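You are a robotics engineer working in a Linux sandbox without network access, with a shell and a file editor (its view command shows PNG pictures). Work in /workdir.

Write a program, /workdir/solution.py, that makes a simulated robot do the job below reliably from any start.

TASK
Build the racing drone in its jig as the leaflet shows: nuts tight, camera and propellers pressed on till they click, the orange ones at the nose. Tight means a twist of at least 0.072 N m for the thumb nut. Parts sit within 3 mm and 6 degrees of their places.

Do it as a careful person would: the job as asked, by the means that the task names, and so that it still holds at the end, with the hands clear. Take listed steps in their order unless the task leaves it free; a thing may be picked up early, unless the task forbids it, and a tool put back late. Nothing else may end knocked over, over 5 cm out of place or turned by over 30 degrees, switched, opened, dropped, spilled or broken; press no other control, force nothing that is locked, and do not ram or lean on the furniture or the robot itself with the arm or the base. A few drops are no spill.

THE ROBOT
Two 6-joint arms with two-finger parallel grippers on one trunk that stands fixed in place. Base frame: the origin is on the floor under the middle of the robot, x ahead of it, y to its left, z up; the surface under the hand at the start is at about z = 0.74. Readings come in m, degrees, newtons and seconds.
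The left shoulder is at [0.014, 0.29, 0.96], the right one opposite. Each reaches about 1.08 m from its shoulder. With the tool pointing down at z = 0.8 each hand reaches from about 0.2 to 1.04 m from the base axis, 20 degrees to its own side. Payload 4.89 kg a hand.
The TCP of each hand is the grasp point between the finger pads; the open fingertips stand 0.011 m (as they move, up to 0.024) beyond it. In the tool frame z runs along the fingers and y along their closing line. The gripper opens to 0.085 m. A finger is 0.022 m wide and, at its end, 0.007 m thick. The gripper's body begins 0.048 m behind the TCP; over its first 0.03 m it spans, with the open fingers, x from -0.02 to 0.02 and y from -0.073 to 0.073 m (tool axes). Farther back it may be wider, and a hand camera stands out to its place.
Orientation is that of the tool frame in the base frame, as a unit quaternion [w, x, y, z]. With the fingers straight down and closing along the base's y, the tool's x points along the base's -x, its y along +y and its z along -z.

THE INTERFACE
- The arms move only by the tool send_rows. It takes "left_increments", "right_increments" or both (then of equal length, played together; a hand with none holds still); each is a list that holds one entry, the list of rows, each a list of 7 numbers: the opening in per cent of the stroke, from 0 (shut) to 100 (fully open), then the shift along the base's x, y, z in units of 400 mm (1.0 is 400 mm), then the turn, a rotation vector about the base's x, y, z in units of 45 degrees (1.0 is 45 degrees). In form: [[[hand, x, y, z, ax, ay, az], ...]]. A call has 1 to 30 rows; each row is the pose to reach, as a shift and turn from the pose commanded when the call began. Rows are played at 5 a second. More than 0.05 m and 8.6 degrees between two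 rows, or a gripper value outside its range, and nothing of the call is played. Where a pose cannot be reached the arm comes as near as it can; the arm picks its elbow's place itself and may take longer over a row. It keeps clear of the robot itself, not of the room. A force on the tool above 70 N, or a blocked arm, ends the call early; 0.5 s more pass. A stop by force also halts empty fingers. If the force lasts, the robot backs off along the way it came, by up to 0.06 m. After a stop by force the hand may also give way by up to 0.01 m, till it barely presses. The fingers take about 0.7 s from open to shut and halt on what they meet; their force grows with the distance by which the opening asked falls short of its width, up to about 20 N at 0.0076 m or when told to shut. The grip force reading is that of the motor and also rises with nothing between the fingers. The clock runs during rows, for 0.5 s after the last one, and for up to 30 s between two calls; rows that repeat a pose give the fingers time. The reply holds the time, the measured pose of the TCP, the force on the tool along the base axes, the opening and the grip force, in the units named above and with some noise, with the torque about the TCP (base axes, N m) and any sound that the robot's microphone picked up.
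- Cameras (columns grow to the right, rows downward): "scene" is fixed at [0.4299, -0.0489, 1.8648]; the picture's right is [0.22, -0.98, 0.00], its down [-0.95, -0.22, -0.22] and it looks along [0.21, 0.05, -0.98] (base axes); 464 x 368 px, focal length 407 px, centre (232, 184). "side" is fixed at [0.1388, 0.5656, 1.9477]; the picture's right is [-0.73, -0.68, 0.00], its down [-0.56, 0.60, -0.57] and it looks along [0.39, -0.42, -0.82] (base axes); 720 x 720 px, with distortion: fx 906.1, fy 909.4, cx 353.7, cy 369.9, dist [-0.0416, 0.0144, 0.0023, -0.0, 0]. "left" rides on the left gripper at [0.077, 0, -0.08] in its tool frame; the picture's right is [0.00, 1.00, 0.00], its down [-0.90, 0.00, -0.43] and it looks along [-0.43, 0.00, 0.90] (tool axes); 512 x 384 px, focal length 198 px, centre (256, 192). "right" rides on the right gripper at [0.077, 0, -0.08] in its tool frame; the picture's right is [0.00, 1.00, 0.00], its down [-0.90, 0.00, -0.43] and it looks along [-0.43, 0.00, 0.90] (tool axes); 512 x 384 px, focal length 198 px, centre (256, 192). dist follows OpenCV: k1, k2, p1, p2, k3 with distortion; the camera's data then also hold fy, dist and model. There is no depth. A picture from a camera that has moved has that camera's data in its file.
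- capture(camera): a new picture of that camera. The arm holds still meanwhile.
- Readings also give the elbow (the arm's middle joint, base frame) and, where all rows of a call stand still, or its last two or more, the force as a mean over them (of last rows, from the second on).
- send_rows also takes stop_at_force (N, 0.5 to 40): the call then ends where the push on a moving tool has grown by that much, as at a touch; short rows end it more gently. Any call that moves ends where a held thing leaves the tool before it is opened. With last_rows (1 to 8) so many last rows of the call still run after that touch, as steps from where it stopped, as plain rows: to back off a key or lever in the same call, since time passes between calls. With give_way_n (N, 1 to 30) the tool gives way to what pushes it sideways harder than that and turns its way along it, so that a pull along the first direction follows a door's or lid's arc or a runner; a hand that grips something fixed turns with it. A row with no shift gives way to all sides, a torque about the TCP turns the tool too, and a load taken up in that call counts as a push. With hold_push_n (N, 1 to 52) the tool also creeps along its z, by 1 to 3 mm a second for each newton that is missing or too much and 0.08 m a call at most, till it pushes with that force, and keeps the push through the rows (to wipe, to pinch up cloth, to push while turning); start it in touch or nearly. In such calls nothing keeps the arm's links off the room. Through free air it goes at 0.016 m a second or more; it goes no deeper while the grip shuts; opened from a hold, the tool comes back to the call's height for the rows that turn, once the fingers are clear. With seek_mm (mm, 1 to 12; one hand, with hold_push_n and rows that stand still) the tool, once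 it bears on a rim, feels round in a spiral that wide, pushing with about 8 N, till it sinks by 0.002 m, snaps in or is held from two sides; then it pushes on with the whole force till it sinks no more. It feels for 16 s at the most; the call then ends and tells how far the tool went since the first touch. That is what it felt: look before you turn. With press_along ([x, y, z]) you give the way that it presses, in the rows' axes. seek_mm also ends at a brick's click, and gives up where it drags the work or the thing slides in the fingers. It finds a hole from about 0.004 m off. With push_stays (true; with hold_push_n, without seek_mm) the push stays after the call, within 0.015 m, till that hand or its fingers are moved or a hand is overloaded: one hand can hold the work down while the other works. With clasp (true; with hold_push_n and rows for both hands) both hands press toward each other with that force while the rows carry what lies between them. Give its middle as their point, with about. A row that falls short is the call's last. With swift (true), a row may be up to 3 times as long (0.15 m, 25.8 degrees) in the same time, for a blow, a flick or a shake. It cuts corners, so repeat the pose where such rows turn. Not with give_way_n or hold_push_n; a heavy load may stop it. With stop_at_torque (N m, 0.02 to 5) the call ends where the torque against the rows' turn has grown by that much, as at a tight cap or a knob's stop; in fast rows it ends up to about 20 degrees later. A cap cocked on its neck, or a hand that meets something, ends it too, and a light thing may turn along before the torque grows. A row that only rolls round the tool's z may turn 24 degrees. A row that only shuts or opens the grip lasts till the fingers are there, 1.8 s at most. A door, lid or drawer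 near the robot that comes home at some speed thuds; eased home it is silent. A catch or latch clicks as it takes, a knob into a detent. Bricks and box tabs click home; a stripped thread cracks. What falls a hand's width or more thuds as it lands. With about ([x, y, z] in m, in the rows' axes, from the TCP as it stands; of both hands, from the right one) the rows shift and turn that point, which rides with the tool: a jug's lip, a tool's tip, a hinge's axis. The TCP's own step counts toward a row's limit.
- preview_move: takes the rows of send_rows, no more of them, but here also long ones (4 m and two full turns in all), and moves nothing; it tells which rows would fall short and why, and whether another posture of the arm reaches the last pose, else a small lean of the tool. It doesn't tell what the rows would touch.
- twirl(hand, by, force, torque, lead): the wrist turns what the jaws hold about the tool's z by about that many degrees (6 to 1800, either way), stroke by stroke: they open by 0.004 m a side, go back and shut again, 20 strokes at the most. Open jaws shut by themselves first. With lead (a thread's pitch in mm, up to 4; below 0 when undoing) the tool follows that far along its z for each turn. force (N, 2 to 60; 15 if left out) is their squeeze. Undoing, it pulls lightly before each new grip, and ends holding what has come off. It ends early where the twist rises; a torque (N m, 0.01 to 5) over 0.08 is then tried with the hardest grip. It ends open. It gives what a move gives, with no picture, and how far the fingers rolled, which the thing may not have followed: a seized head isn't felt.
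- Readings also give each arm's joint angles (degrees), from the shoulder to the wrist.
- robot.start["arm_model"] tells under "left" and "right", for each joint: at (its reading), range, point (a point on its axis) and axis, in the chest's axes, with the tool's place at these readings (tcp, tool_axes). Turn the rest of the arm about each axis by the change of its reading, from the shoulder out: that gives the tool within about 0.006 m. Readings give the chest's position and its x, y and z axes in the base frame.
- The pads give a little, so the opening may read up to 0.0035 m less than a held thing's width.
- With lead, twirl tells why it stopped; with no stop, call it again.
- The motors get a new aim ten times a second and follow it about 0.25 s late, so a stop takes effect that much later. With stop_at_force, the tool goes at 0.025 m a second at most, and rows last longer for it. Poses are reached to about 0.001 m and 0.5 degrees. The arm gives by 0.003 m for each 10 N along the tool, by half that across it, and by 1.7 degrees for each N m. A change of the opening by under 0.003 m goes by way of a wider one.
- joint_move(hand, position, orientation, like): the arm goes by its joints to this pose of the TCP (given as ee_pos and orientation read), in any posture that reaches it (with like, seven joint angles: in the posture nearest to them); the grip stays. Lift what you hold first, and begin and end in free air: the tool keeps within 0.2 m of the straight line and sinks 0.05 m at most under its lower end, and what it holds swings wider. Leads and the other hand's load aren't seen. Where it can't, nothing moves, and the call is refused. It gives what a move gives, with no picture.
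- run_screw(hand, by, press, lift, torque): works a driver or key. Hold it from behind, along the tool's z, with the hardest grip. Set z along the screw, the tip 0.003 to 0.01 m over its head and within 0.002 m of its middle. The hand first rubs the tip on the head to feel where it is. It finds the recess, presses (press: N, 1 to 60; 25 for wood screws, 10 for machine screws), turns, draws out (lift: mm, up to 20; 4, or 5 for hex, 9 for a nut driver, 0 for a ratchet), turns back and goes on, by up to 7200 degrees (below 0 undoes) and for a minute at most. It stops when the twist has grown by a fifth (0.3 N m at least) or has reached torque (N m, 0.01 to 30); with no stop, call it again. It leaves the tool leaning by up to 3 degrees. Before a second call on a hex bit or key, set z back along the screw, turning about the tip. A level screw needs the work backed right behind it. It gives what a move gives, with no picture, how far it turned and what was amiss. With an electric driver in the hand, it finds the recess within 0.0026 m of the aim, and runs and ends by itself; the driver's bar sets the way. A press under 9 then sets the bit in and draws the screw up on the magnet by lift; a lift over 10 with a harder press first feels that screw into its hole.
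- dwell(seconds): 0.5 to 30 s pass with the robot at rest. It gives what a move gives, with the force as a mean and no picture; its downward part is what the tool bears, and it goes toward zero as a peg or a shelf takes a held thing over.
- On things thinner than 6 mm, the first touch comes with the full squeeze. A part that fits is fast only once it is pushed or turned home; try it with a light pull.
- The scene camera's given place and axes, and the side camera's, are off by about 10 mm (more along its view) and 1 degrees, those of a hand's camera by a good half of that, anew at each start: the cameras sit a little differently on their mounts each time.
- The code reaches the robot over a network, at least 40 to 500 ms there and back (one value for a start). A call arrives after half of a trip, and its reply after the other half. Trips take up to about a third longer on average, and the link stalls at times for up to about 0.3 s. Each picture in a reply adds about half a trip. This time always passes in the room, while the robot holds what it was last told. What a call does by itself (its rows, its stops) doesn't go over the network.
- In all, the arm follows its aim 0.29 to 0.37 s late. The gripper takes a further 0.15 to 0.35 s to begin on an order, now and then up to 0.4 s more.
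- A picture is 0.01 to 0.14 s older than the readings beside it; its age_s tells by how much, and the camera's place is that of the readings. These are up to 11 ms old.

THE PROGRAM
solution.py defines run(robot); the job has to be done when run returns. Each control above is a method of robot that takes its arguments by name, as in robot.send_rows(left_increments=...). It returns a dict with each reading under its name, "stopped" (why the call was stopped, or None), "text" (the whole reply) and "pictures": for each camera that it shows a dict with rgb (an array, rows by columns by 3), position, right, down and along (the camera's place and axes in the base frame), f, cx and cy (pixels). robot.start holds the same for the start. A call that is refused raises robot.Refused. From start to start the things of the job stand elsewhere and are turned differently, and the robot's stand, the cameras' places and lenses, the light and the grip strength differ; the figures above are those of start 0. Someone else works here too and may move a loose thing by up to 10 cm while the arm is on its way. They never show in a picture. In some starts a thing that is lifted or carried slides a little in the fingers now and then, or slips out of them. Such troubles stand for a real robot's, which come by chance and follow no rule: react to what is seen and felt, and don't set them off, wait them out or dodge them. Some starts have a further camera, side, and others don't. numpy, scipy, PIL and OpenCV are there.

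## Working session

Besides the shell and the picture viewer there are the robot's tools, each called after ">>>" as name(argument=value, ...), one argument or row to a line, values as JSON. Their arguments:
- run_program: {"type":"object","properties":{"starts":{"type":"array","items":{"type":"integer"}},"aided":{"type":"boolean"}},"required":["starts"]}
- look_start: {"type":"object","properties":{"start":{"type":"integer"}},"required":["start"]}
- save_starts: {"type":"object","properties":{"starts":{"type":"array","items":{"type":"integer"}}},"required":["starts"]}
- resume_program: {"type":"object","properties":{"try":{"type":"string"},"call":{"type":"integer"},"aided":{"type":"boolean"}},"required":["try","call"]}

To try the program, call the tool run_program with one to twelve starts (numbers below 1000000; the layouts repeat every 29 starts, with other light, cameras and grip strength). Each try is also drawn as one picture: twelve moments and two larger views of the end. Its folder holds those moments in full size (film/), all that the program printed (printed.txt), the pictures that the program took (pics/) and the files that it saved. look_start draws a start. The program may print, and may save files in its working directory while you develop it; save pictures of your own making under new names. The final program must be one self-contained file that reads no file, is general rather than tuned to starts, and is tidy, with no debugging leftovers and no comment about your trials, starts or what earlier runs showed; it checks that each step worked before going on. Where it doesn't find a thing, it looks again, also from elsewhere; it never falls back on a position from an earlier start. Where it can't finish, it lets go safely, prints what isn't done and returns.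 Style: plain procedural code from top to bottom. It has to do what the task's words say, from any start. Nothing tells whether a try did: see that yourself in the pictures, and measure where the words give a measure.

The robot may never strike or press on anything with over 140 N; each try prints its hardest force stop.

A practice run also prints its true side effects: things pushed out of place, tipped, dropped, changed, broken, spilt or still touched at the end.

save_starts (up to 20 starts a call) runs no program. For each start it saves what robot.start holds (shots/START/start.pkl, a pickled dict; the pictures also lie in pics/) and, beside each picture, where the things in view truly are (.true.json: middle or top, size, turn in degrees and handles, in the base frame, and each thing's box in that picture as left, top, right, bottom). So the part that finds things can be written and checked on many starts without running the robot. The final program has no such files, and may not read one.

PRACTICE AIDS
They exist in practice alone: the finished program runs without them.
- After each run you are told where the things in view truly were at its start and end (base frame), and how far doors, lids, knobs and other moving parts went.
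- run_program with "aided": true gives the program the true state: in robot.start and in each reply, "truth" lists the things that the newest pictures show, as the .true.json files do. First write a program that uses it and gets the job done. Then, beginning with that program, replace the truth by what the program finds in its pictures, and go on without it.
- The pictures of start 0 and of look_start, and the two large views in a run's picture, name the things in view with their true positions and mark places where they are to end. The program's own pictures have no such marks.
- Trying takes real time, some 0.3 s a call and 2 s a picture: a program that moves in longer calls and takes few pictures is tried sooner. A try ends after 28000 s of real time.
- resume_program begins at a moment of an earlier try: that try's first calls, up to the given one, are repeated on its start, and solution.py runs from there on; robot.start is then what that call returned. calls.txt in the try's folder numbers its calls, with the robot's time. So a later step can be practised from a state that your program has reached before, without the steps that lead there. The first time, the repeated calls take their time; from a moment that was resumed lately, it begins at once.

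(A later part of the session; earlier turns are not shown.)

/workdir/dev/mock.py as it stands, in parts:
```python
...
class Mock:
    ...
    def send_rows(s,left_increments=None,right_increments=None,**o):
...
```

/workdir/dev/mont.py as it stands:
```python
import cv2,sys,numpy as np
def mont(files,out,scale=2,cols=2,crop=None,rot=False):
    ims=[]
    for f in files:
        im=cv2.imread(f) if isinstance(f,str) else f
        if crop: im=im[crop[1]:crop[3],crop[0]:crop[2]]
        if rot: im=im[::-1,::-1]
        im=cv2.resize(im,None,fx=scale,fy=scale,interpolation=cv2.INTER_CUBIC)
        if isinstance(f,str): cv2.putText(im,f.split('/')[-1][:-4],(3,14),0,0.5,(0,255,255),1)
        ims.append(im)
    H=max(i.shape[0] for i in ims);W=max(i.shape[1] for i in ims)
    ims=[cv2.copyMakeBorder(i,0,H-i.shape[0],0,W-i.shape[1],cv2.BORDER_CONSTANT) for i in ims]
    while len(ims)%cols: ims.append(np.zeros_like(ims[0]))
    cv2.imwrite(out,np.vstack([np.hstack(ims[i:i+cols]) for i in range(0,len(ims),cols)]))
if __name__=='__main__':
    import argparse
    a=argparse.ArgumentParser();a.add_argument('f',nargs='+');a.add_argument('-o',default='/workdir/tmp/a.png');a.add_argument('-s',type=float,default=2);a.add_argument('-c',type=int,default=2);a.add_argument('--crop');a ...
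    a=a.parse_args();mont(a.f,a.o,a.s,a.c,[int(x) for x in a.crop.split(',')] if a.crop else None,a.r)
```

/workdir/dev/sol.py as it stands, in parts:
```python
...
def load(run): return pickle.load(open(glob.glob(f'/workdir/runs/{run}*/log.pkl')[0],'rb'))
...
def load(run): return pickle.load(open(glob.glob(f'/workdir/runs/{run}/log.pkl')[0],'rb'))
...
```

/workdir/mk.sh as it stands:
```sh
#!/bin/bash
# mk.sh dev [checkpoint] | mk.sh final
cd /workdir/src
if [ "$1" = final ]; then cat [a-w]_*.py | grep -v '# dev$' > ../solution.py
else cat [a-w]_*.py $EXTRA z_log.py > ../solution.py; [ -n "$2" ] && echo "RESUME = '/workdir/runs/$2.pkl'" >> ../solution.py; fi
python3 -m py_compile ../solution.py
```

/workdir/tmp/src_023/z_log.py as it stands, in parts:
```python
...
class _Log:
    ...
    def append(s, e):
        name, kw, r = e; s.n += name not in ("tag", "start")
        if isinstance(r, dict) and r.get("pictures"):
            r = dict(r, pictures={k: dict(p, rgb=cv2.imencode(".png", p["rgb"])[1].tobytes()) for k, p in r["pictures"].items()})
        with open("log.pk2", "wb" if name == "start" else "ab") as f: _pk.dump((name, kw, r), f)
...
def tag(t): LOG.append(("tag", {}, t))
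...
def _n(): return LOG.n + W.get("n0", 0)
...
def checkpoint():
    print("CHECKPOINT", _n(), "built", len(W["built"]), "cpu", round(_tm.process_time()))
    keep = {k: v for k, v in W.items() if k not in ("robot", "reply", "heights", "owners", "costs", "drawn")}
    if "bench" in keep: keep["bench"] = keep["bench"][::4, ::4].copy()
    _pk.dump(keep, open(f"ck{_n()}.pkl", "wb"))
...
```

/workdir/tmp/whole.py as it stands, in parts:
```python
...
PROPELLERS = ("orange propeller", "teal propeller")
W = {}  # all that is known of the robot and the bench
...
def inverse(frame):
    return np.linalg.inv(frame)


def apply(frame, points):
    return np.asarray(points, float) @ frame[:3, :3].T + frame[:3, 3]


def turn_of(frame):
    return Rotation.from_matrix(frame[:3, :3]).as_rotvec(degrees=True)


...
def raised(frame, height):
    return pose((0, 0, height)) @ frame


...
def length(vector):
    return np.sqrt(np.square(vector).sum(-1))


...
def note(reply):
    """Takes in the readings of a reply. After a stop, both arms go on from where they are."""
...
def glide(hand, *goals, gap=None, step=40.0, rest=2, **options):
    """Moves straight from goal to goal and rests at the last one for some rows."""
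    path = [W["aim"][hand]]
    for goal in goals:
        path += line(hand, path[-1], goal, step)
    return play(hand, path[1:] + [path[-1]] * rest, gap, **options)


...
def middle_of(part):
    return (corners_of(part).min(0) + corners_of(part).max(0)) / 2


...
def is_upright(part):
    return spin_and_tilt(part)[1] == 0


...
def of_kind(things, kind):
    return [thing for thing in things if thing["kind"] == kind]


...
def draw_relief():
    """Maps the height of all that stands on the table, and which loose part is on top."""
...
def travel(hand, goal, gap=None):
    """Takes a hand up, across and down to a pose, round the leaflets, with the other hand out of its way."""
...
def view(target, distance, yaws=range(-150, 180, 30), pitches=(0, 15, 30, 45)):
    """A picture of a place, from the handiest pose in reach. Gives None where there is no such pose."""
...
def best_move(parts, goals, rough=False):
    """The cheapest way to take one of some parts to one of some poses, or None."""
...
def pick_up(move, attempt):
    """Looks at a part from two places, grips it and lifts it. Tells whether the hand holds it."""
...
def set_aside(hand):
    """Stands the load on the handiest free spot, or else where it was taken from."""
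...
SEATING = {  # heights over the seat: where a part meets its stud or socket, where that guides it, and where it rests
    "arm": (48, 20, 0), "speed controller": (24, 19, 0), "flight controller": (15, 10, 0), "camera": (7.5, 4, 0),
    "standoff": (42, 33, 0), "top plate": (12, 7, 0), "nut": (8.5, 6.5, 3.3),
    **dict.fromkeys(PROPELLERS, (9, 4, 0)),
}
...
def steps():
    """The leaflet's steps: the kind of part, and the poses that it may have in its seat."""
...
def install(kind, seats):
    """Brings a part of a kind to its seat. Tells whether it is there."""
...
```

```bash
cd /workdir && cat > src/x12.py <<'E'


import random as _rnd
DROP = [None]
_play = play
def play(hand, path, gap=None, **options):
    if DROP[0] is None or not W["load"][hand] or options:
        return _play(hand, path, gap, **options)
    over = [n for n, goal in enumerate(path[:-1]) if np.abs(apply(inverse(W["jig"]), goal[:3, 3])[:2]).max() < 135 and n > 1]
    if not over:
        return _play(hand, path, gap, **options)
    k, DROP[0] = _rnd.choice(over[:max(2, len(over) - 2)]), None
    if k > 15:
        _play(hand, path[:k - 10], gap); path, k = path[k - 10:], 10
    part, start = path[:k + 3], W["aim"][hand]
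    wide = (W["load"][hand]["width"] + 5) / 0.85
    rows = [[W["grip"][hand] if n < k - 1 else wide, *((goal[:3, 3] - start[:3, 3]) / 400).tolist(), *(turn_of(goal @ inverse(start)) / 45).tolist()] for n, goal in enumerate(part)]
    reply = note(W["robot"].send_rows(**{hand + "_increments": [rows]}))
    W["aim"][hand] = W["tool"][hand]; W["grip"][hand] = wide
    W["fell"] = part[k][:3, 3]
    return reply


def build():
    _rnd.seed(int(W["jig"][0, 3] * 1000))
    stage = _rnd.choice(STAGES)
    print("STAGE", stage)
    for kind, seats in steps()[:stage]:
        if not install(kind, seats):
            return
    done = []
    for kind, seats in steps()[stage:]:
        if stage < 4 and kind not in ("arm", "speed controller", "flight controller", "camera") or stage < 11 and kind in ("nut",) + PROPELLERS:
            continue
        draw_relief()
        parts = [p for p in of_kind(W["loose"], kind) if is_upright(p) and length(middle_of(p)[:2] - W["jig"][:2, 3]) > 130]
        move = best_move(parts, seats)
        if not move or move["in the way"] or not pick_up(move, 0):
            continue
        hand = move["hand"]
        DROP[0] = True
        travel(hand, raised(move["goal"] @ move["hold"], max(SEATING[kind][0] + 9, W["table"] + 88 - move["goal"][2, 3])))
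        if DROP[0] is not None:
            DROP[0] = None; set_aside(hand); continue
        W["load"][hand] = None
        glide(hand, raised(W["aim"][hand], 30))
        checkpoint()
        for yaw in (0, 120, -120):
            tag("fell " + kind)
            view(np.append(W["fell"][:2], W["table"] + 20), 220, range(yaw - 45, yaw + 46, 15), (15, 30))
        print("FELL", kind, W["fell"] - W["jig"][:3, 3], _n())
STAGES = (1, 2, 4, 4, 7, 11, 11, 12)
E
EXTRA=x12.py ./mk.sh dev
```

```text
(no output)
```

>>> run_program(
  starts=[0,1,2,3,4,5,6,7,8,9],
  aided=true,
)

```text
start 0: the program ran to its end; ended at 263 s after 142 calls; force stops 0; side effects: none; picture: runs/024_start0/film.png
truly, at the start (base frame, m): motor arm middle [0.512, 0.198, 0.757], turned -40.0 degrees; motor arm middle [0.931, 0.011, 0.757], turned 73.0 degrees; motor arm middle [0.541, 0.053, 0.757], turned 119.0 degrees; motor arm middle [0.83, 0.197, 0.757], turned -99.0 degrees; speed controller middle [0.595, 0.331, 0.744], turned -158.0 degrees; flight controller middle [0.749, 0.29, 0.744], turned -82.0 degrees; standoff middle [0.755, -0.493, 0.755], turned 158.0 degrees; standoff middle [0.916, -0.085, 0.755], turned 137.0 degrees; standoff middle [0.759, -0.407, 0.755], turned -163.0 degrees; standoff middle [0.631, -0.269, 0.755], turned 124.0 degrees; top plate middle [0.642, -0.458, 0.745], turned 137.0 degrees; push-on propeller middle [0.599, -0.194, 0.748], turned -166.0 degrees; push-on propeller middle [0.788, -0.232, 0.748], turned -87.0 degrees; push-on propeller middle [0.728, -0.237, 0.748], turned -102.0 degrees; push-on propeller middle [0.834, -0.252, 0.748], turned -88.0 degrees; thumb nut middle [0.971, -0.272, 0.745], turned 157.0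 degrees
truly, at the end (base frame, m): motor arm middle [0.82, -0.085, 0.782], turned -45.0 degrees; motor arm middle [0.931, 0.011, 0.757], turned 73.0 degrees; motor arm middle [0.821, 0.024, 0.782], turned 45.0 degrees; motor arm middle [0.818, 0.198, 0.757], turned -112.0 degrees; speed controller middle [0.744, 0.044, 0.752], turned -101.0 degrees; flight controller middle [0.759, 0.108, 0.744], turned -83.0 degrees; standoff middle [0.755, -0.493, 0.755], turned 158.0 degrees; standoff middle [0.916, -0.085, 0.755], turned 137.0 degrees; standoff middle [0.759, -0.407, 0.755], turned -163.0 degrees; standoff middle [0.631, -0.269, 0.755], turned 124.0 degrees; top plate middle [0.642, -0.458, 0.745], turned 137.0 degrees; push-on propeller middle [0.599, -0.194, 0.748], turned -166.0 degrees; push-on propeller middle [0.788, -0.232, 0.748], turned -87.0 degrees; push-on propeller middle [0.728, -0.237, 0.748], turned -102.0 degrees; push-on propeller middle [0.834, -0.252, 0.748], turned -88.0 degrees; thumb nut middle [0.971, -0.272, 0.745], turned 157.0 degrees
MB 191 real 319 cpu 22 The drone is built.

start 1: the program ran to its end; ended at 610 s after 292 calls; force stops 0; side effects: none; picture: runs/024_start1/film.png
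truly, at the start (base frame, m): motor arm middle [0.6, 0.128, 0.757], turned -30.0 degrees; motor arm middle [0.702, 0.175, 0.757], turned 85.0 degrees; motor arm middle [0.518, -0.045, 0.757], turned -129.0 degrees; motor arm middle [0.833, 0.122, 0.757], turned -178.0 degrees; speed controller middle [0.669, 0.325, 0.744], turned 146.0 degrees; flight controller middle [0.968, 0.226, 0.744], turned -79.0 degrees; standoff middle [0.865, -0.09, 0.755], turned 24.0 degrees; standoff middle [0.665, -0.212, 0.755], turned -63.0 degrees; standoff middle [0.899, -0.065, 0.755], turned 118.0 degrees; standoff middle [0.681, -0.179, 0.763], turned -80.0 degrees; top plate middle [0.573, -0.297, 0.745], turned -170.0 degrees; push-on propeller middle [0.65, -0.298, 0.748], turned -93.0 degrees; push-on propeller middle [0.748, -0.326, 0.748], turned -82.0 degrees; push-on propeller middle [0.693, -0.31, 0.748], turned -90.0 degrees; push-on propeller middle [0.805, -0.323, 0.748], turned -83.0 degrees; thumb nut middle [0.933, -0.322, 0.745], turned -68.0 degrees
truly, at the end (base frame, m): motor arm middle [0.771, -0.025, 0.782], turned 45.0 degrees; motor arm middle [0.661, -0.025, 0.782], turned 135.0 degrees; motor arm middle [0.771, -0.135, 0.782], turned -45.0 degrees; motor arm middle [0.663, -0.134, 0.782], turned -135.0 degrees; speed controller middle [0.708, -0.007, 0.752], turned -88.0 degrees; flight controller middle [0.968, 0.226, 0.744], turned -79.0 degrees; standoff middle [0.792, -0.106, 0.76], turned 45.0 degrees; standoff middle [0.671, -0.156, 0.763], turned -75.0 degrees; standoff middle [0.884, -0.07, 0.755], turned 72.0 degrees; standoff middle [0.625, -0.125, 0.754], turned 30.0 degrees; top plate middle [0.69, -0.193, 0.766], turned -126.0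 degrees; push-on propeller middle [0.65, -0.298, 0.748], turned -93.0 degrees; push-on propeller middle [0.748, -0.326, 0.748], turned -82.0 degrees; push-on propeller middle [0.693, -0.31, 0.748], turned -90.0 degrees; push-on propeller middle [0.805, -0.323, 0.748], turned -83.0 degrees; thumb nut middle [0.933, -0.322, 0.745], turned -68.0 degrees
MB 191 real 727 cpu 46 The drone is built.

start 2: the program ran to its end; ended at 573 s after 281 calls; force stops 0; side effects: none; picture: runs/024_start2/film.png
truly, at the start (base frame, m): motor arm middle [0.589, 0.17, 0.757], turned -76.0 degrees; motor arm middle [0.448, 0.253, 0.757], turned 36.0 degrees; motor arm middle [0.474, 0.122, 0.757], turned 90.0 degrees; motor arm middle [0.698, 0.207, 0.757], turned 178.0 degrees; speed controller middle [0.427, -0.047, 0.744], turned 110.0 degrees; flight controller middle [0.715, 0.27, 0.744], turned 58.0 degrees; standoff middle [0.415, -0.296, 0.755], turned 154.0 degrees; standoff middle [0.466, -0.286, 0.755], turned 125.0 degrees; standoff middle [0.747, -0.485, 0.755], turned -37.0 degrees; standoff middle [0.797, -0.281, 0.755], turned 155.0 degrees; top plate middle [0.47, -0.525, 0.745], turned -96.0 degrees; push-on propeller middle [0.521, -0.357, 0.748], turned -14.0 degrees; push-on propeller middle [0.629, -0.336, 0.748], turned -86.0 degrees; push-on propeller middle [0.561, -0.201, 0.748], turned -2.0 degrees; push-on propeller middle [0.695, -0.286, 0.748], turned -97.0 degrees; thumb nut middle [0.696, -0.409, 0.745], turned 56.0 degrees
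truly, at the end (base frame, m): motor arm middle [0.561, -0.133, 0.782], turned -136.0 degrees; motor arm middle [0.671, -0.134, 0.782], turned -45.0 degrees; motor arm middle [0.672, -0.025, 0.782], turned 45.0 degrees; motor arm middle [0.562, -0.025, 0.782], turned 135.0 degrees; speed controller middle [0.492, -0.064, 0.749], turned -179.0 degrees; flight controller middle [0.645, 0.022, 0.752], turned -51.0 degrees; standoff middle [0.573, -0.144, 0.754], turned -49.0 degrees; standoff middle [0.481, -0.22, 0.746], turned 61.0 degrees; standoff middle [0.681, -0.232, 0.755], turned -46.0 degrees; standoff middle [0.697, -0.196, 0.746], turned -94.0 degrees; top plate middle [0.603, -0.186, 0.758], turned -68.0 degrees; push-on propeller middle [0.521, -0.357, 0.748], turned -14.0 degrees; push-on propeller middle [0.629, -0.336, 0.748], turned -86.0 degrees; push-on propeller middle [0.561, -0.2, 0.748], turned -2.0 degrees; push-on propeller middle [0.695, -0.286, 0.748], turned -97.0 degrees; thumb nut middle [0.696, -0.409, 0.745], turned 56.0 degrees
MB 193 real 661 cpu 39 The drone is built.

start 3: the program ran to its end; ended at 355 s after 202 calls; force stops 0; side effects: none; picture: runs/024_start3/film.png
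truly, at the start (base frame, m): motor arm middle [0.516, 0.255, 0.757], turned 157.0 degrees; motor arm middle [0.954, 0.408, 0.757], turned -95.0 degrees; motor arm middle [0.817, 0.463, 0.757], turned -146.0 degrees; motor arm middle [0.782, 0.26, 0.757], turned -67.0 degrees; speed controller middle [0.511, 0.132, 0.744], turned -16.0 degrees; flight controller middle [0.592, 0.386, 0.744], turned -90.0 degrees; standoff middle [0.673, -0.431, 0.755], turned -105.0 degrees; standoff middle [0.649, -0.35, 0.765], turned 12.0 degrees; standoff middle [0.653, -0.104, 0.746], turned -174.0 degrees; standoff middle [0.6, -0.244, 0.755], turned -18.0 degrees; top plate middle [0.637, -0.334, 0.745], turned -90.0 degrees; push-on propeller middle [0.533, -0.194, 0.748], turned 79.0 degrees; push-on propeller middle [0.694, -0.193, 0.748], turned -102.0 degrees; push-on propeller middle [0.637, -0.197, 0.748], turned -87.0 degrees; push-on propeller middle [0.747, -0.247, 0.748], turned -84.0 degrees; thumb nut middle [0.862, -0.232, 0.745], turned -23.0 degrees
truly, at the end (base frame, m): motor arm middle [0.723, 0.075, 0.782], turned 45.0 degrees; motor arm middle [0.652, 0.147, 0.763], turned 97.0 degrees; motor arm middle [0.618, -0.027, 0.78], turned -106.0 degrees; motor arm middle [0.722, -0.035, 0.782], turned -45.0 degrees; speed controller middle [0.613, 0.085, 0.76], turned -73.0 degrees; flight controller middle [0.674, 0.126, 0.756], turned -81.0 degrees; standoff middle [0.673, -0.431, 0.755], turned -105.0 degrees; standoff middle [0.649, -0.35, 0.765], turned 12.0 degrees; standoff middle [0.653, -0.104, 0.746], turned -174.0 degrees; standoff middle [0.6, -0.244, 0.755], turned -18.0 degrees; top plate middle [0.637, -0.334, 0.745], turned -90.0 degrees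; push-on propeller middle [0.533, -0.194, 0.748], turned 79.0 degrees; push-on propeller middle [0.694, -0.193, 0.748], turned -102.0 degrees; push-on propeller middle [0.637, -0.197, 0.748], turned -87.0 degrees; push-on propeller middle [0.747, -0.247, 0.748], turned -84.0 degrees; thumb nut middle [0.862, -0.232, 0.745], turned -23.0 degrees
MB 194 real 468 cpu 25 The drone is built.

start 4: the program ran to its end; ended at 530 s after 315 calls; force stops 0; side effects: none; picture: runs/024_start4/film.png
truly, at the start (base frame, m): motor arm middle [0.934, 0.402, 0.757], turned 33.0 degrees; motor arm middle [0.837, 0.215, 0.757], turned 76.0 degrees; motor arm middle [0.567, 0.302, 0.757], turned 105.0 degrees; motor arm middle [0.88, 0.039, 0.757], turned 75.0 degrees; speed controller middle [0.721, 0.397, 0.744], turned 7.0 degrees; flight controller middle [0.831, 0.461, 0.744], turned 45.0 degrees; standoff middle [0.74, -0.052, 0.763], turned -156.0 degrees; standoff middle [0.931, -0.362, 0.755], turned 65.0 degrees; standoff middle [0.931, -0.298, 0.755], turned -26.0 degrees; standoff middle [0.633, -0.12, 0.755], turned 165.0 degrees; top plate middle [0.611, -0.368, 0.745], turned 25.0 degrees; push-on propeller middle [0.513, -0.174, 0.748], turned -166.0 degrees; push-on propeller middle [0.746, -0.198, 0.748], turned -91.0 degrees; push-on propeller middle [0.598, -0.267, 0.748], turned 9.0 degrees; push-on propeller middle [0.708, -0.259, 0.748], turned -92.0 degrees; thumb nut middle [0.925, -0.23, 0.745], turned -74.0 degrees
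truly, at the end (base frame, m): motor arm middle [0.771, -0.034, 0.782], turned -44.0 degrees; motor arm middle [0.663, -0.035, 0.782], turned -135.0 degrees; motor arm middle [0.662, 0.075, 0.782], turned 135.0 degrees; motor arm middle [0.771, 0.074, 0.782], turned 45.0 degrees; speed controller middle [0.725, 0.125, 0.752], turned -74.0 degrees; flight controller middle [0.746, 0.16, 0.744], turned -72.0 degrees; standoff middle [0.708, 0.061, 0.774], turned 144.0 degrees; standoff middle [0.931, -0.362, 0.755], turned 65.0 degrees; standoff middle [0.819, -0.132, 0.755], turned -16.0 degrees; standoff middle [0.621, -0.122, 0.755], turned 179.0 degrees; top plate middle [0.681, -0.107, 0.751], turned 69.0 degrees; push-on propeller middle [0.513, -0.174, 0.748], turned -166.0 degrees; push-on propeller middle [0.746, -0.198, 0.748], turned -91.0 degrees; push-on propeller middle [0.598, -0.267, 0.748], turned 9.0 degrees; push-on propeller middle [0.708, -0.259, 0.748], turned -92.0 degrees; thumb nut middle [0.925, -0.23, 0.745], turned -74.0 degrees
MB 190 real 682 cpu 43 The drone is built.

start 5: the program ran to its end; ended at 372 s after 184 calls; force stops 0; side effects: none; picture: runs/024_start5/film.png
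truly, at the start (base frame, m): motor arm middle [0.442, 0.158, 0.757], turned -52.0 degrees; motor arm middle [0.512, 0.368, 0.757], turned -174.0 degrees; motor arm middle [0.592, 0.169, 0.757], turned 97.0 degrees; motor arm middle [0.679, 0.221, 0.757], turned 122.0 degrees; speed controller middle [0.737, 0.349, 0.744], turned 48.0 degrees; flight controller middle [0.408, 0.314, 0.744], turned -94.0 degrees; standoff middle [0.798, 0.096, 0.755], turned -140.0 degrees; standoff middle [0.66, -0.474, 0.755], turned -53.0 degrees; standoff middle [0.747, -0.486, 0.755], turned -21.0 degrees; standoff middle [0.882, -0.374, 0.755], turned 83.0 degrees; top plate middle [0.411, -0.388, 0.745], turned 69.0 degrees; push-on propeller middle [0.468, -0.234, 0.748], turned -31.0 degrees; push-on propeller middle [0.649, -0.278, 0.748], turned -98.0 degrees; push-on propeller middle [0.583, -0.274, 0.748], turned -74.0 degrees; push-on propeller middle [0.709, -0.28, 0.748], turned -97.0 degrees; thumb nut middle [0.725, -0.382, 0.745], turned 117.0 degrees
truly, at the end (base frame, m): motor arm middle [0.671, -0.085, 0.782], turned -45.0 degrees; motor arm middle [0.554, 0.113, 0.757], turned 154.0 degrees; motor arm middle [0.672, 0.024, 0.782], turned 44.0 degrees; motor arm middle [0.621, 0.057, 0.765], turned -179.0 degrees; speed controller middle [0.663, 0.093, 0.751], turned -45.0 degrees; flight controller middle [0.468, 0.111, 0.744], turned -170.0 degrees; standoff middle [0.798, 0.096, 0.755], turned -140.0 degrees; standoff middle [0.66, -0.474, 0.755], turned -53.0 degrees; standoff middle [0.747, -0.486, 0.755], turned -21.0 degrees; standoff middle [0.882, -0.374, 0.755], turned 83.0 degrees; top plate middle [0.411, -0.388, 0.745], turned 69.0 degrees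; push-on propeller middle [0.468, -0.234, 0.748], turned -31.0 degrees; push-on propeller middle [0.649, -0.278, 0.748], turned -98.0 degrees; push-on propeller middle [0.583, -0.274, 0.748], turned -74.0 degrees; push-on propeller middle [0.709, -0.28, 0.748], turned -97.0 degrees; thumb nut middle [0.725, -0.382, 0.745], turned 117.0 degrees
MB 193 real 424 cpu 24 The drone is built.

start 6: the program ran to its end; ended at 812 s after 460 calls; force stops 0; side effects: none; picture: runs/024_start6/film.png
truly, at the start (base frame, m): motor arm middle [0.401, 0.125, 0.757], turned 137.0 degrees; motor arm middle [0.584, 0.246, 0.757], turned -96.0 degrees; motor arm middle [0.679, 0.342, 0.757], turned 92.0 degrees; motor arm middle [0.77, 0.266, 0.757], turned 72.0 degrees; speed controller middle [0.569, 0.417, 0.744], turned 154.0 degrees; flight controller middle [0.518, 0.237, 0.744], turned -153.0 degrees; standoff middle [0.767, -0.081, 0.755], turned 105.0 degrees; standoff middle [0.517, -0.051, 0.763], turned 161.0 degrees; standoff middle [0.5, -0.171, 0.755], turned 99.0 degrees; standoff middle [0.699, -0.482, 0.755], turned -162.0 degrees; top plate middle [0.547, -0.361, 0.745], turned -115.0 degrees; push-on propeller middle [0.557, -0.186, 0.748], turned -94.0 degrees; push-on propeller middle [0.641, -0.175, 0.748], turned -85.0 degrees; push-on propeller middle [0.598, -0.198, 0.748], turned -89.0 degrees; push-on propeller middle [0.688, -0.207, 0.748], turned -83.0 degrees; thumb nut middle [0.749, -0.334, 0.745], turned -71.0 degrees
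truly, at the end (base frame, m): motor arm middle [0.563, -0.035, 0.782], turned -134.0 degrees; motor arm middle [0.672, -0.034, 0.782], turned -44.0 degrees; motor arm middle [0.562, 0.074, 0.782], turned 136.0 degrees; motor arm middle [0.672, 0.074, 0.782], turned 46.0 degrees; speed controller middle [0.627, 0.021, 0.775], turned -90.0 degrees; flight controller middle [0.617, 0.02, 0.784], turned -90.0 degrees; standoff middle [0.583, -0.014, 0.786], turned 113.0 degrees; standoff middle [0.651, 0.054, 0.786], turned 158.0 degrees; standoff middle [0.583, 0.054, 0.786], turned 95.0 degrees; standoff middle [0.651, -0.014, 0.786], turned -170.0 degrees; top plate middle [0.618, 0.02, 0.806], turned -90.0 degrees; push-on propeller middle [0.591, -0.136, 0.748], turned -91.0 degrees; push-on propeller middle [0.65, -0.076, 0.763], turned -117.0 degrees; push-on propeller middle [0.524, -0.018, 0.759], turned -19.0 degrees; push-on propeller middle [0.705, -0.134, 0.748], turned -64.0 degrees; thumb nut middle [0.654, -0.17, 0.745], turned -92.0 degrees
MB 191 real 1209 cpu 52 The drone is built.

start 7: the program ran to its end; ended at 627 s after 373 calls; force stops 0; side effects: none; picture: runs/024_start7/film.png
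truly, at the start (base frame, m): motor arm middle [0.586, 0.278, 0.757], turned -108.0 degrees; motor arm middle [0.692, 0.259, 0.757], turned 101.0 degrees; motor arm middle [0.761, 0.313, 0.757], turned 89.0 degrees; motor arm middle [0.76, 0.155, 0.757], turned 7.0 degrees; speed controller middle [0.429, 0.073, 0.744], turned -31.0 degrees; flight controller middle [0.478, 0.307, 0.744], turned 9.0 degrees; standoff middle [0.76, 0.08, 0.763], turned -120.0 degrees; standoff middle [0.648, -0.389, 0.755], turned -49.0 degrees; standoff middle [0.651, -0.065, 0.763], turned 139.0 degrees; standoff middle [0.942, -0.257, 0.755], turned -82.0 degrees; top plate middle [0.508, -0.311, 0.745], turned -110.0 degrees; push-on propeller middle [0.504, -0.1, 0.748], turned 67.0 degrees; push-on propeller middle [0.588, -0.173, 0.748], turned -74.0 degrees; push-on propeller middle [0.688, -0.179, 0.748], turned -84.0 degrees; push-on propeller middle [0.744, -0.176, 0.748], turned -84.0 degrees; thumb nut middle [0.756, -0.337, 0.745], turned -83.0 degrees
truly, at the end (base frame, m): motor arm middle [0.613, -0.035, 0.782], turned -134.0 degrees; motor arm middle [0.722, 0.075, 0.782], turned 45.0 degrees; motor arm middle [0.612, 0.075, 0.782], turned 136.0 degrees; motor arm middle [0.722, -0.034, 0.782], turned -45.0 degrees; speed controller middle [0.514, 0.118, 0.744], turned 18.0 degrees; flight controller middle [0.657, 0.159, 0.744], turned -117.0 degrees; standoff middle [0.603, 0.043, 0.777], turned -74.0 degrees; standoff middle [0.638, -0.143, 0.746], turned 20.0 degrees; standoff middle [0.58, 0.025, 0.763], turned 141.0 degrees; standoff middle [0.767, -0.099, 0.746], turned -106.0 degrees; top plate middle [0.557, -0.212, 0.749], turned -104.0 degrees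; push-on propeller middle [0.504, -0.1, 0.748], turned 67.0 degrees; push-on propeller middle [0.591, -0.173, 0.75], turned -75.0 degrees; push-on propeller middle [0.688, -0.179, 0.748], turned -84.0 degrees; push-on propeller middle [0.744, -0.176, 0.748], turned -84.0 degrees; thumb nut middle [0.756, -0.337, 0.745], turned -83.0 degrees
MB 191 real 837 cpu 61 The drone is built.

start 8: the program ran to its end; ended at 527 s after 303 calls; force stops 0; side effects: none; picture: runs/024_start8/film.png
truly, at the start (base frame, m): motor arm middle [0.63, 0.223, 0.757], turned 122.0 degrees; motor arm middle [0.531, 0.337, 0.757], turned 173.0 degrees; motor arm middle [0.797, 0.352, 0.757], turned -133.0 degrees; motor arm middle [0.712, 0.215, 0.757], turned 88.0 degrees; speed controller middle [0.399, 0.228, 0.744], turned 107.0 degrees; flight controller middle [0.522, 0.099, 0.744], turned 142.0 degrees; standoff middle [0.445, -0.083, 0.755], turned -58.0 degrees; standoff middle [0.757, -0.503, 0.755], turned 121.0 degrees; standoff middle [0.688, -0.167, 0.763], turned -144.0 degrees; standoff middle [0.62, -0.392, 0.755], turned 124.0 degrees; top plate middle [0.493, -0.487, 0.745], turned 113.0 degrees; push-on propeller middle [0.396, -0.165, 0.748], turned -54.0 degrees; push-on propeller middle [0.631, -0.268, 0.748], turned -90.0 degrees; push-on propeller middle [0.568, -0.273, 0.748], turned -113.0 degrees; push-on propeller middle [0.695, -0.309, 0.748], turned -97.0 degrees; thumb nut middle [0.662, -0.429, 0.745], turned -61.0 degrees
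truly, at the end (base frame, m): motor arm middle [0.563, -0.025, 0.782], turned 134.0 degrees; motor arm middle [0.671, -0.134, 0.782], turned -46.0 degrees; motor arm middle [0.563, -0.135, 0.782], turned -135.0 degrees; motor arm middle [0.672, -0.025, 0.782], turned 45.0 degrees; speed controller middle [0.63, 0.12, 0.744], turned 95.0 degrees; flight controller middle [0.577, 0.06, 0.744], turned -127.0 degrees; standoff middle [0.616, -0.046, 0.773], turned -52.0 degrees; standoff middle [0.669, -0.185, 0.763], turned 114.0 degrees; standoff middle [0.49, -0.118, 0.755], turned -130.0 degrees; standoff middle [0.603, -0.215, 0.755], turned 69.0 degrees; top plate middle [0.603, -0.182, 0.753], turned 102.0 degrees; push-on propeller middle [0.396, -0.165, 0.748], turned -54.0 degrees; push-on propeller middle [0.63, -0.275, 0.75], turned -103.0 degrees; push-on propeller middle [0.566, -0.272, 0.748], turned -119.0 degrees; push-on propeller middle [0.695, -0.309, 0.748], turned -97.0 degrees; thumb nut middle [0.662, -0.429, 0.745], turned -61.0 degrees
MB 191 real 648 cpu 42 The drone is built.

start 9: the program ran to its end; ended at 543 s after 292 calls; force stops 0; side effects: none; picture: runs/024_start9/film.png
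truly, at the start (base frame, m): motor arm middle [0.854, 0.05, 0.757], turned 104.0 degrees; motor arm middle [0.913, 0.398, 0.757], turned 174.0 degrees; motor arm middle [0.527, 0.009, 0.757], turned 63.0 degrees; motor arm middle [0.502, 0.16, 0.757], turned 47.0 degrees; speed controller middle [0.727, 0.303, 0.744], turned -88.0 degrees; flight controller middle [0.795, 0.179, 0.744], turned 48.0 degrees; standoff middle [0.576, -0.112, 0.755], turned -87.0 degrees; standoff middle [0.88, -0.306, 0.765], turned -81.0 degrees; standoff middle [0.949, -0.248, 0.755], turned -164.0 degrees; standoff middle [0.481, -0.197, 0.755], turned -131.0 degrees; top plate middle [0.728, -0.456, 0.745], turned 8.0 degrees; push-on propeller middle [0.586, -0.256, 0.748], turned -86.0 degrees; push-on propeller middle [0.749, -0.263, 0.748], turned -98.0 degrees; push-on propeller middle [0.663, -0.281, 0.748], turned -93.0 degrees; push-on propeller middle [0.798, -0.251, 0.748], turned -90.0 degrees; thumb nut middle [0.766, -0.366, 0.745], turned 33.0 degrees
truly, at the end (base frame, m): motor arm middle [0.663, 0.024, 0.782], turned 135.0 degrees; motor arm middle [0.662, -0.085, 0.782], turned -135.0 degrees; motor arm middle [0.772, 0.025, 0.782], turned 45.0 degrees; motor arm middle [0.771, -0.085, 0.782], turned -45.0 degrees; speed controller middle [0.717, 0.052, 0.752], turned -87.0 degrees; flight controller middle [0.755, 0.063, 0.759], turned -31.0 degrees; standoff middle [0.587, -0.075, 0.755], turned 152.0 degrees; standoff middle [0.752, -0.165, 0.746], turned 67.0 degrees; standoff middle [0.763, -0.024, 0.771], turned 37.0 degrees; standoff middle [0.754, -0.258, 0.751], turned -91.0 degrees; top plate middle [0.715, -0.13, 0.755], turned 70.0 degrees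; push-on propeller middle [0.586, -0.256, 0.748], turned -86.0 degrees; push-on propeller middle [0.764, -0.274, 0.749], turned -100.0 degrees; push-on propeller middle [0.663, -0.281, 0.748], turned -93.0 degrees; push-on propeller middle [0.798, -0.251, 0.748], turned -90.0 degrees; thumb nut middle [0.766, -0.366, 0.745], turned 33.0 degrees
MB 191 real 627 cpu 38 The drone is built.
```

```bash
cd /workdir && ./mk.sh dev && cat dev/sol.py && cat dev/pics.py && grep -h -E "STAGE|FELL" runs/024_start*/out.txt | awk '{printf "%s; ", $0} END{print ""}' | sed -E 's/ +/ /g' | cut -c1-4000
```

```text
"""dev: loads the sources as one module and replays logs"""
import sys,glob,pickle,os,types,time
sys.path.insert(0,'/workdir/dev')
_src=''.join(open(f).read() for f in sorted(glob.glob('/workdir/src/[a-w]_*.py')))
open('/workdir/tmp/whole.py','w').write(_src)
exec(compile(_src,'/workdir/tmp/whole.py','exec'))
from mont import mont
def tag(t): pass
np.set_printoptions(suppress=True,linewidth=190,precision=2)
def load(run): return pickle.load(open(glob.glob(f'/workdir/runs/{run}*/log.pkl')[0],'rb'))
def replay(run,fresh=True,starts=True,hook=None):
    L=load(run); P=[]; t=None; n=0
    for name,kw,rep in L:
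        if name=='start':
            if fresh: begin(types.SimpleNamespace(start=rep))
            else: note(rep)
            if hook: hook()
            if starts and fresh:
                for h in HANDS:
                    if h in rep['pictures']: p=picture_of(h,rep['pictures'][h]); p.update(tag='start',n=0,truth=rep.get('truth'),gap=W['gap'][h]); P.append(p)
            continue
        if name=='tag': t=rep; continue
        n+=1
        if name=='capture':
            if kw['camera'] in HANDS:
                p=picture_of(kw['camera'],rep['pictures'][kw['camera']]); p.update(tag=t,n=n,truth=rep.get('truth'),gap=W['gap'][kw['camera']]); P.append(p); t=None
        elif 'left_ee_pos' in rep: note(rep)
    return P
def old005():
    import logs
    begin(types.SimpleNamespace(start=pickle.load(open('/workdir/shots/0/start.pkl','rb'))))
    st=W['reply']; P=[]; mount0()
    for h in HANDS: picture_of(h,st['pictures'][h])
    for s in logs.snaps('005_start0'):
        note(s['at']); p=picture_of(s['hand'],s); p['tag']=s['tag']; p['gap']=W['gap'][s['hand']]; P.append(p)
    return P
def mount0():
    W['sighted']=set(HANDS)
    W['mount']['left']=pose((0.021,-3.513,9.685),(-0.594,-0.637,0.068)); W['mount']['right']=pose((0.096,5.373,2.088),(-0.172,-0.145,-0.023))
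PAL=np.array([(255,0,255),(112,134,154),(60,0,0),(255,255,255),(150,150,150),(0,0,0),(255,0,0),(255,130,0),(255,230,0),(0,160,0),(0,220,220),(0,60,255),(140,40,200)],np.uint8)
def bgr(p): return np.ascontiguousarray(p['rgb'].clip(0,255).astype(np.uint8)[:,:,::-1])
def labels(p): return np.ascontiguousarray(PAL[p['colours']][:,:,::-1])
def overlay(p,items,size=400,pad=12,whole=False,img=None):
    """items: (shape,frame)"""
    im=bgr(p) if img is None else img
    if whole: lo,hi=np.array([0,0]),np.array([512,384])
    else:
        c=np.vstack([pixels_of(p,apply(f,s['corners'])) for s,f in items]); m=(c.min(0)+c.max(0))/2; r=min(np.ptp(c,axis=0).max()/2+pad,256)
        lo,hi=np.rint(m-r).astype(int),np.rint(m+r).astype(int)
    sc=size/(hi-lo)[0]
    M=np.array([[sc,0,(0.5-lo[0])*sc-0.5],[0,sc,(0.5-lo[1])*sc-0.5]])
    im=cv2.warpAffine(im,M,(size,int(round((hi-lo)[1]*sc))),flags=cv2.INTER_CUBIC)
    for s,f in items:
        pts,found,ac,_=edges_of(p,s,f,lens_at(p),2)
        for q in found: cv2.circle(im,tuple(np.rint(M@np.r_[q,1]).astype(int).tolist()),1,(0,0,255),-1)
        for q in pixels_of(p,apply(f,pts)): cv2.circle(im,tuple(np.rint(M@np.r_[q,1]).astype(int).tolist()),1,(0,255,0),-1)
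    return im
def xyz(f): return np.r_[f[:3,3],yaw_of(f)]
S10=[0,1,3,4,9,10,14,19,23,27]
def load(run): return pickle.load(open(glob.glob(f'/workdir/runs/{run}/log.pkl')[0],'rb'))
def startup(run):
    P=replay(run)
    i0=[i for i,p in enumerate(P) if p['tag']=='cal']; i1=[i for i,p in enumerate(P) if p['tag']=='survey']
    sc,W['jig']=best_of(spot_jig(p) for p in P[:i0[0]+1]); pics=[]
    for h,a,b in zip(HANDS,i0,i1):
        assert fit_mount(h,P[a:b]); pics=P[b:b+3]+pics+P[a:b]
    return pics
def benchpic(scale=0.5):
    im=np.zeros((*MAP_SIZE,3),np.uint8); im[np.kron(W['bare'],np.ones((CELL,CELL)))>0]=(120,90,60)
    b=W['bench']; im[b>0]=np.stack([np.minimum(b+60,255)]*3,-1)[b>0]
    for t in known_things():
        for so in SHAPES[t['kind']]['solids']:
            c=(apply(t['frame'],so['corners'])[:,:2]-MAP_CORNER)[:,::-1]
            cv2.fillConvexPoly(im,cv2.convexHull(np.rint(c).astype(np.int32)),PAL[so['colour']][::-1].tolist())
    for h in HANDS: y=int(W['wall'][h]*SIDE[h]-MAP_CORNER[1]); cv2.line(im,(y,0),(y,1199),(0,0,255),2)
    return cv2.resize(im[::-1,::-1],None,fx=scale,fy=scale,interpolation=cv2.INTER_AREA)
import json
NAMES={'motor arm':'arm','push-on propeller':'propeller','thumb nut':'nut'}
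def truth(s): return json.load(open(glob.glob(f'/workdir/shots/{s%29}/pics/*scene*.true.json')[0]))['things']
def compare(s):
    o=[]
    for t in truth(s):
        k=NAMES.get(t['name'],t['name']); c=1000*np.array(t['centre'])
        d=[middle_of(p)-c for p in W['loose'] if p['kind'].endswith(k)]
        d=min(d,key=length) if d else np.full(3,999.)
        if length(d)>(3 if k not in('arm','speed controller') else 7): o.append((k,c,d.round(1)))
    return o
def resume_at(run, ck):
    L=load(run); begin(types.SimpleNamespace(start=L[0][2]))
    W.update(pickle.load(open(f'/workdir/runs/{ck}.pkl','rb'))); W['bench']=np.kron(W['bench'],np.ones((4,4))).astype(np.float32)
    return replay(run,fresh=False)

def load(run):
    d=f'/workdir/runs/{run}' if not run.startswith('/') else run
    if os.path.exists(d+'/log.pkl'): return pickle.load(open(d+'/log.pkl','rb'))
    L=[]; f=open(d+'/log.pk2','rb')
    while True:
        try: e=pickle.load(f)
        except EOFError: return L
        if isinstance(e[2],dict):
            for p in e[2].get('pictures',{}).values(): p['rgb']=cv2.imdecode(np.frombuffer(p['rgb'],np.uint8),1)
        L.append(e)
"""pics.py RUN n1 n2 ... : montage of captures with call number in given ranges (a-b) or tag match; crop=x0,y0,x1,y1 z=zoom"""
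import sys; sys.path.insert(0,'/workdir/dev')
from sol import *
run=sys.argv[1]; sel=[a for a in sys.argv[2:] if '=' not in a]; o=dict(a.split('=') for a in sys.argv[2:] if '=' in a)
ims=[]
for r in run.split(','):
  L=load(r); n=0; t=''
  for name,kw,rep in L:
    if name=='start': continue
    if name=='tag': t=rep; continue
    n+=1
    if name=='capture':
        ok=any((int(s.split('-')[0])<=n<=int(s.split('-')[-1])) if s[0].isdigit() else t.startswith(s) for s in sel)
        if ok:
            im=np.ascontiguousarray(rep['pictures'][kw['camera']]['rgb'][:,:,::-1])
            if 'crop' in o: x0,y0,x1,y1=map(int,o['crop'].split(',')); im=im[y0:y1,x0:x1]
            z=float(o.get('z',1)); im=cv2.resize(im,None,fx=z,fy=z,interpolation=cv2.INTER_CUBIC)
            cv2.putText(im,f'{r[-2:]} {n} {t}',(3,14),0,0.45,(0,255,255),1); ims.append(im)
        t=''
c=int(o.get('c',3))
while len(ims)%c: ims.append(ims[0]*0)
cv2.imwrite('/workdir/tmp/p.png',np.vstack([np.hstack(ims[i:i+c]) for i in range(0,len(ims),c)])); print(len(ims))
STAGE 2; FELL arm [ 1.9 81.4 113.8] 104; FELL speed controller [-15.99 33.62 112.2 ] 123; FELL flight controller [ -5.94 106.71 111.86] 141; STAGE 4; FELL speed controller [ -5.27 51.62 111.7 ] 176; FELL camera [-12.14 68.47 122.6 ] 195; FELL standoff [-37.29 13.35 132.9 ] 215; FELL standoff [-41.18 -32.46 132.9 ] 234; FELL standoff [ 39.01 -24.61 132.22] 252; FELL standoff [108.37 -9.38 133.5 ] 271; FELL top plate [-39.18 -59.12 115.26] 291; STAGE 4; FELL speed controller [-114.81 23.27 111.5 ] 141; FELL flight controller [ 24.59 87.41 112.1 ] 162; FELL camera [-26.78 23.99 122.6 ] 181; FELL standoff [ 7.87 6.16 132.7 ] 200; FELL standoff [-100.55 -103.51 133. ] 219; FELL standoff [ 27.13 -81.88 132.33] 239; FELL standoff [ 53.19 -108.36 132.46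] 260; FELL top plate [ 0. 0. 115.4] 280; STAGE 2; FELL arm [-44.15 -23.1 114. ] 112; FELL arm [-20.31 94.68 114.1 ] 134; FELL speed controller [-47.57 30.63 111.44] 159; FELL flight controller [ -7.55 36.66 112.3 ] 180; FELL camera [-21.38 47.33 122.4 ] 201; STAGE 4; FELL speed controller [ 0.88 56.69 111.5 ] 173; FELL flight controller [ 25.34 98.04 112.5 ] 194; FELL camera [ -9.16 95. 122.7 ] 216; FELL standoff [ -1.92 23.58 132.38] 237; FELL standoff [ 78.84 -125.74 132.36] 256; FELL standoff [ -67.35 -105.08 132.43] 274; FELL standoff [ 84.48 -124.22 132.05] 294; FELL top plate [ -29.02 -105.77 115.5 ] 314; STAGE 2; FELL arm [-16.3 53.57 113.8 ] 104; FELL arm [-64.49 96.27 113.61] 125; FELL speed controller [ 33.53 98. 111.44] 145; FELL flight controller [-37.98 62.58 111.88] 165; FELL camera [ 8.69 65.32 122.4 ] 183; STAGE 12; FELL nut [ 40.72 -5. 114.88] 357; FELL nut [ 26.47 -107.09 114.8 ] 378; FELL teal propeller [ 55.91 -53.44 122.3 ] 398; FELL teal propeller [ 83.05 -134.59 122. ] 419; FELL orange propeller [-71.3 11.4 121.96] 438; FELL orange propeller [ -83.23 -108.48 121.95] 459; STAGE 4; FELL speed controller [-121.76 22.42 112.2 ] 232; FELL flight controller [-67.38 102.24 112.2 ] 252; FELL camera [-38.95 76.42 122.6 ] 273; FELL standoff [-37.42 25.89 132.5 ] 293; FELL standoff [-61.21 18.61 132.35] 313; FELL standoff [ -30.83 -109.05 132.8 ] 332; FELL standoff [ 60.99 -60.73 133.76] 352; FELL top plate [-47.76 -99.45 115.3 ] 372; STAGE 4; FELL speed controller [-54.08 80.5 112.1 ] 167; FELL flight controller [-16.83 31.56 111.87] 187; FELL camera [ 45.86 83.05 122.5 ] 207; FELL standoff [ -0.28 27.67 132.4 ] 225; FELL standoff [ -17.45 -119.77 132.14] 244; FELL standoff [-71.15 -35.19 132.27] 264; FELL standoff [ 43.62 -69.49 132.5 ] 282; FELL top plate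 [-11.28 -37.01 115.2 ] 302; STAGE 4; FELL speed controller [ 0.06 36.89 111.44] 148; FELL flight controller [ 28.62 76.97 112.1 ] 169; FELL camera [-18.44 66.83 122.24] 190; FELL standoff [-115.96 -77.82 132.22] 209; FELL standoff [-87.24 -24.3 132.25] 231; FELL standoff [ 15.5 -94.58 132.9 ] 251; FELL standoff [ 62.42 -60.33 133.71] 271; FELL top plate [ 1.04 -38.74 115.29] 291; 
```

```bash
cd /workdir && cat > dev/t41.py <<'E'
import sys; sys.path.insert(0,'/workdir/dev')
from sol import *
ims=[]
for s in range(1,10):
    L=load(f'024_start{s}'); P=[(kw['camera'],rep) for name,kw,rep in L if name=='capture'][-3:]
    for h,rep in P[:2]:
        im=np.ascontiguousarray(rep['pictures'][h]['rgb'][10:300,96:416,::-1]); im=cv2.resize(im,None,fx=1.2,fy=1.2,interpolation=cv2.INTER_CUBIC)
        cv2.putText(im,str(s),(3,14),0,0.5,(0,255,255),1); ims.append(im)
while len(ims)%5: ims.append(ims[0]*0)
cv2.imwrite('tmp/p.png',np.vstack([np.hstack(ims[i:i+5]) for i in range(0,len(ims),5)]))
E
python3 dev/t41.py
```

```text
(no output)
```

View /workdir/tmp/p.png

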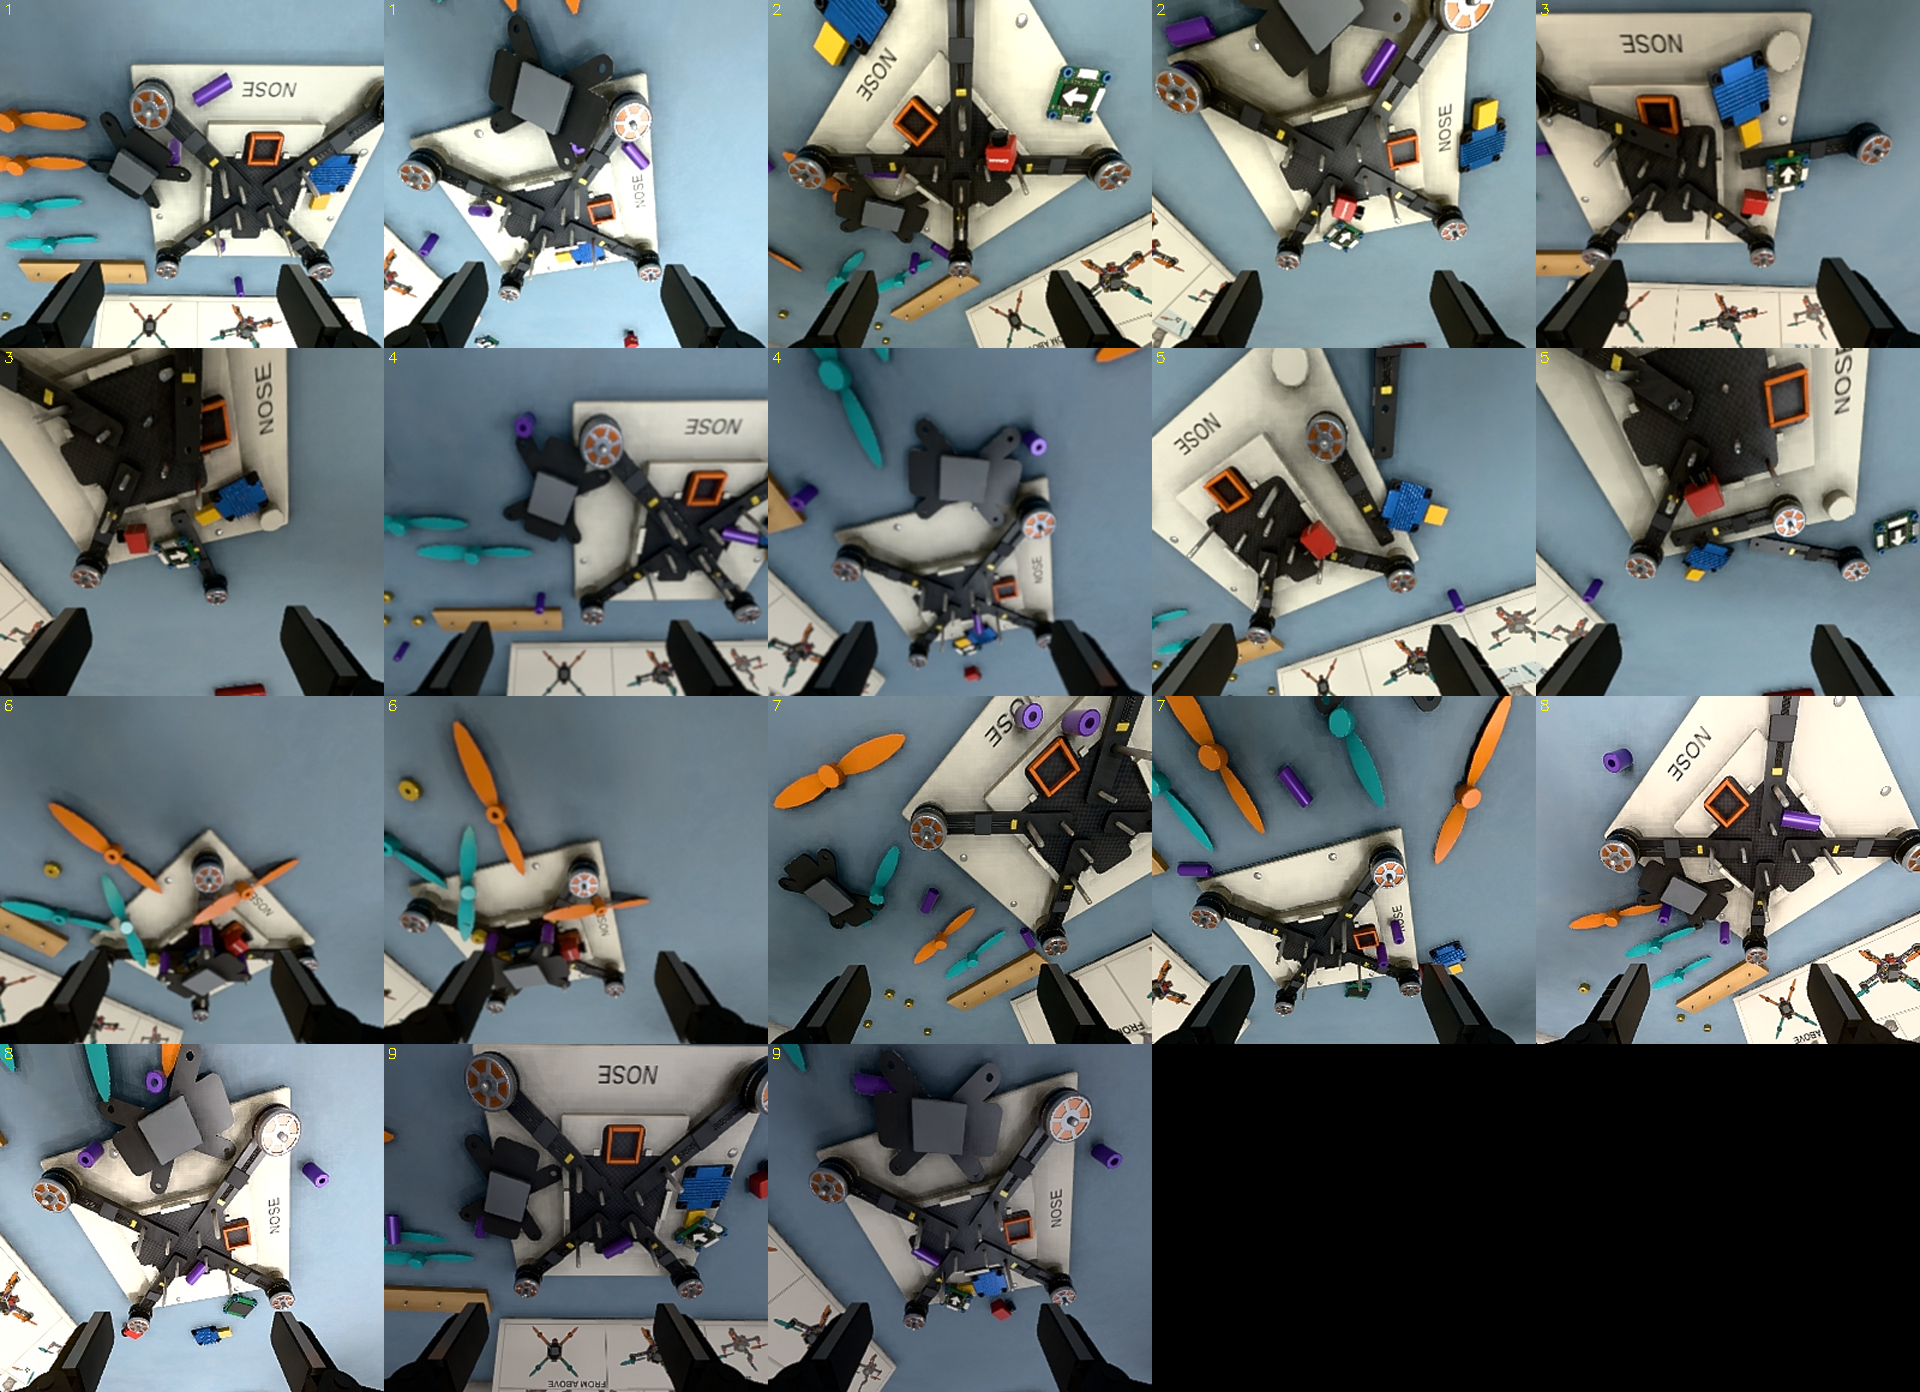

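```bash
cd /workdir && python3 dev/pics.py 024_start8 162-167 182-187 crop=136,40,376,280 z=2 c=3
```

```text
6
```

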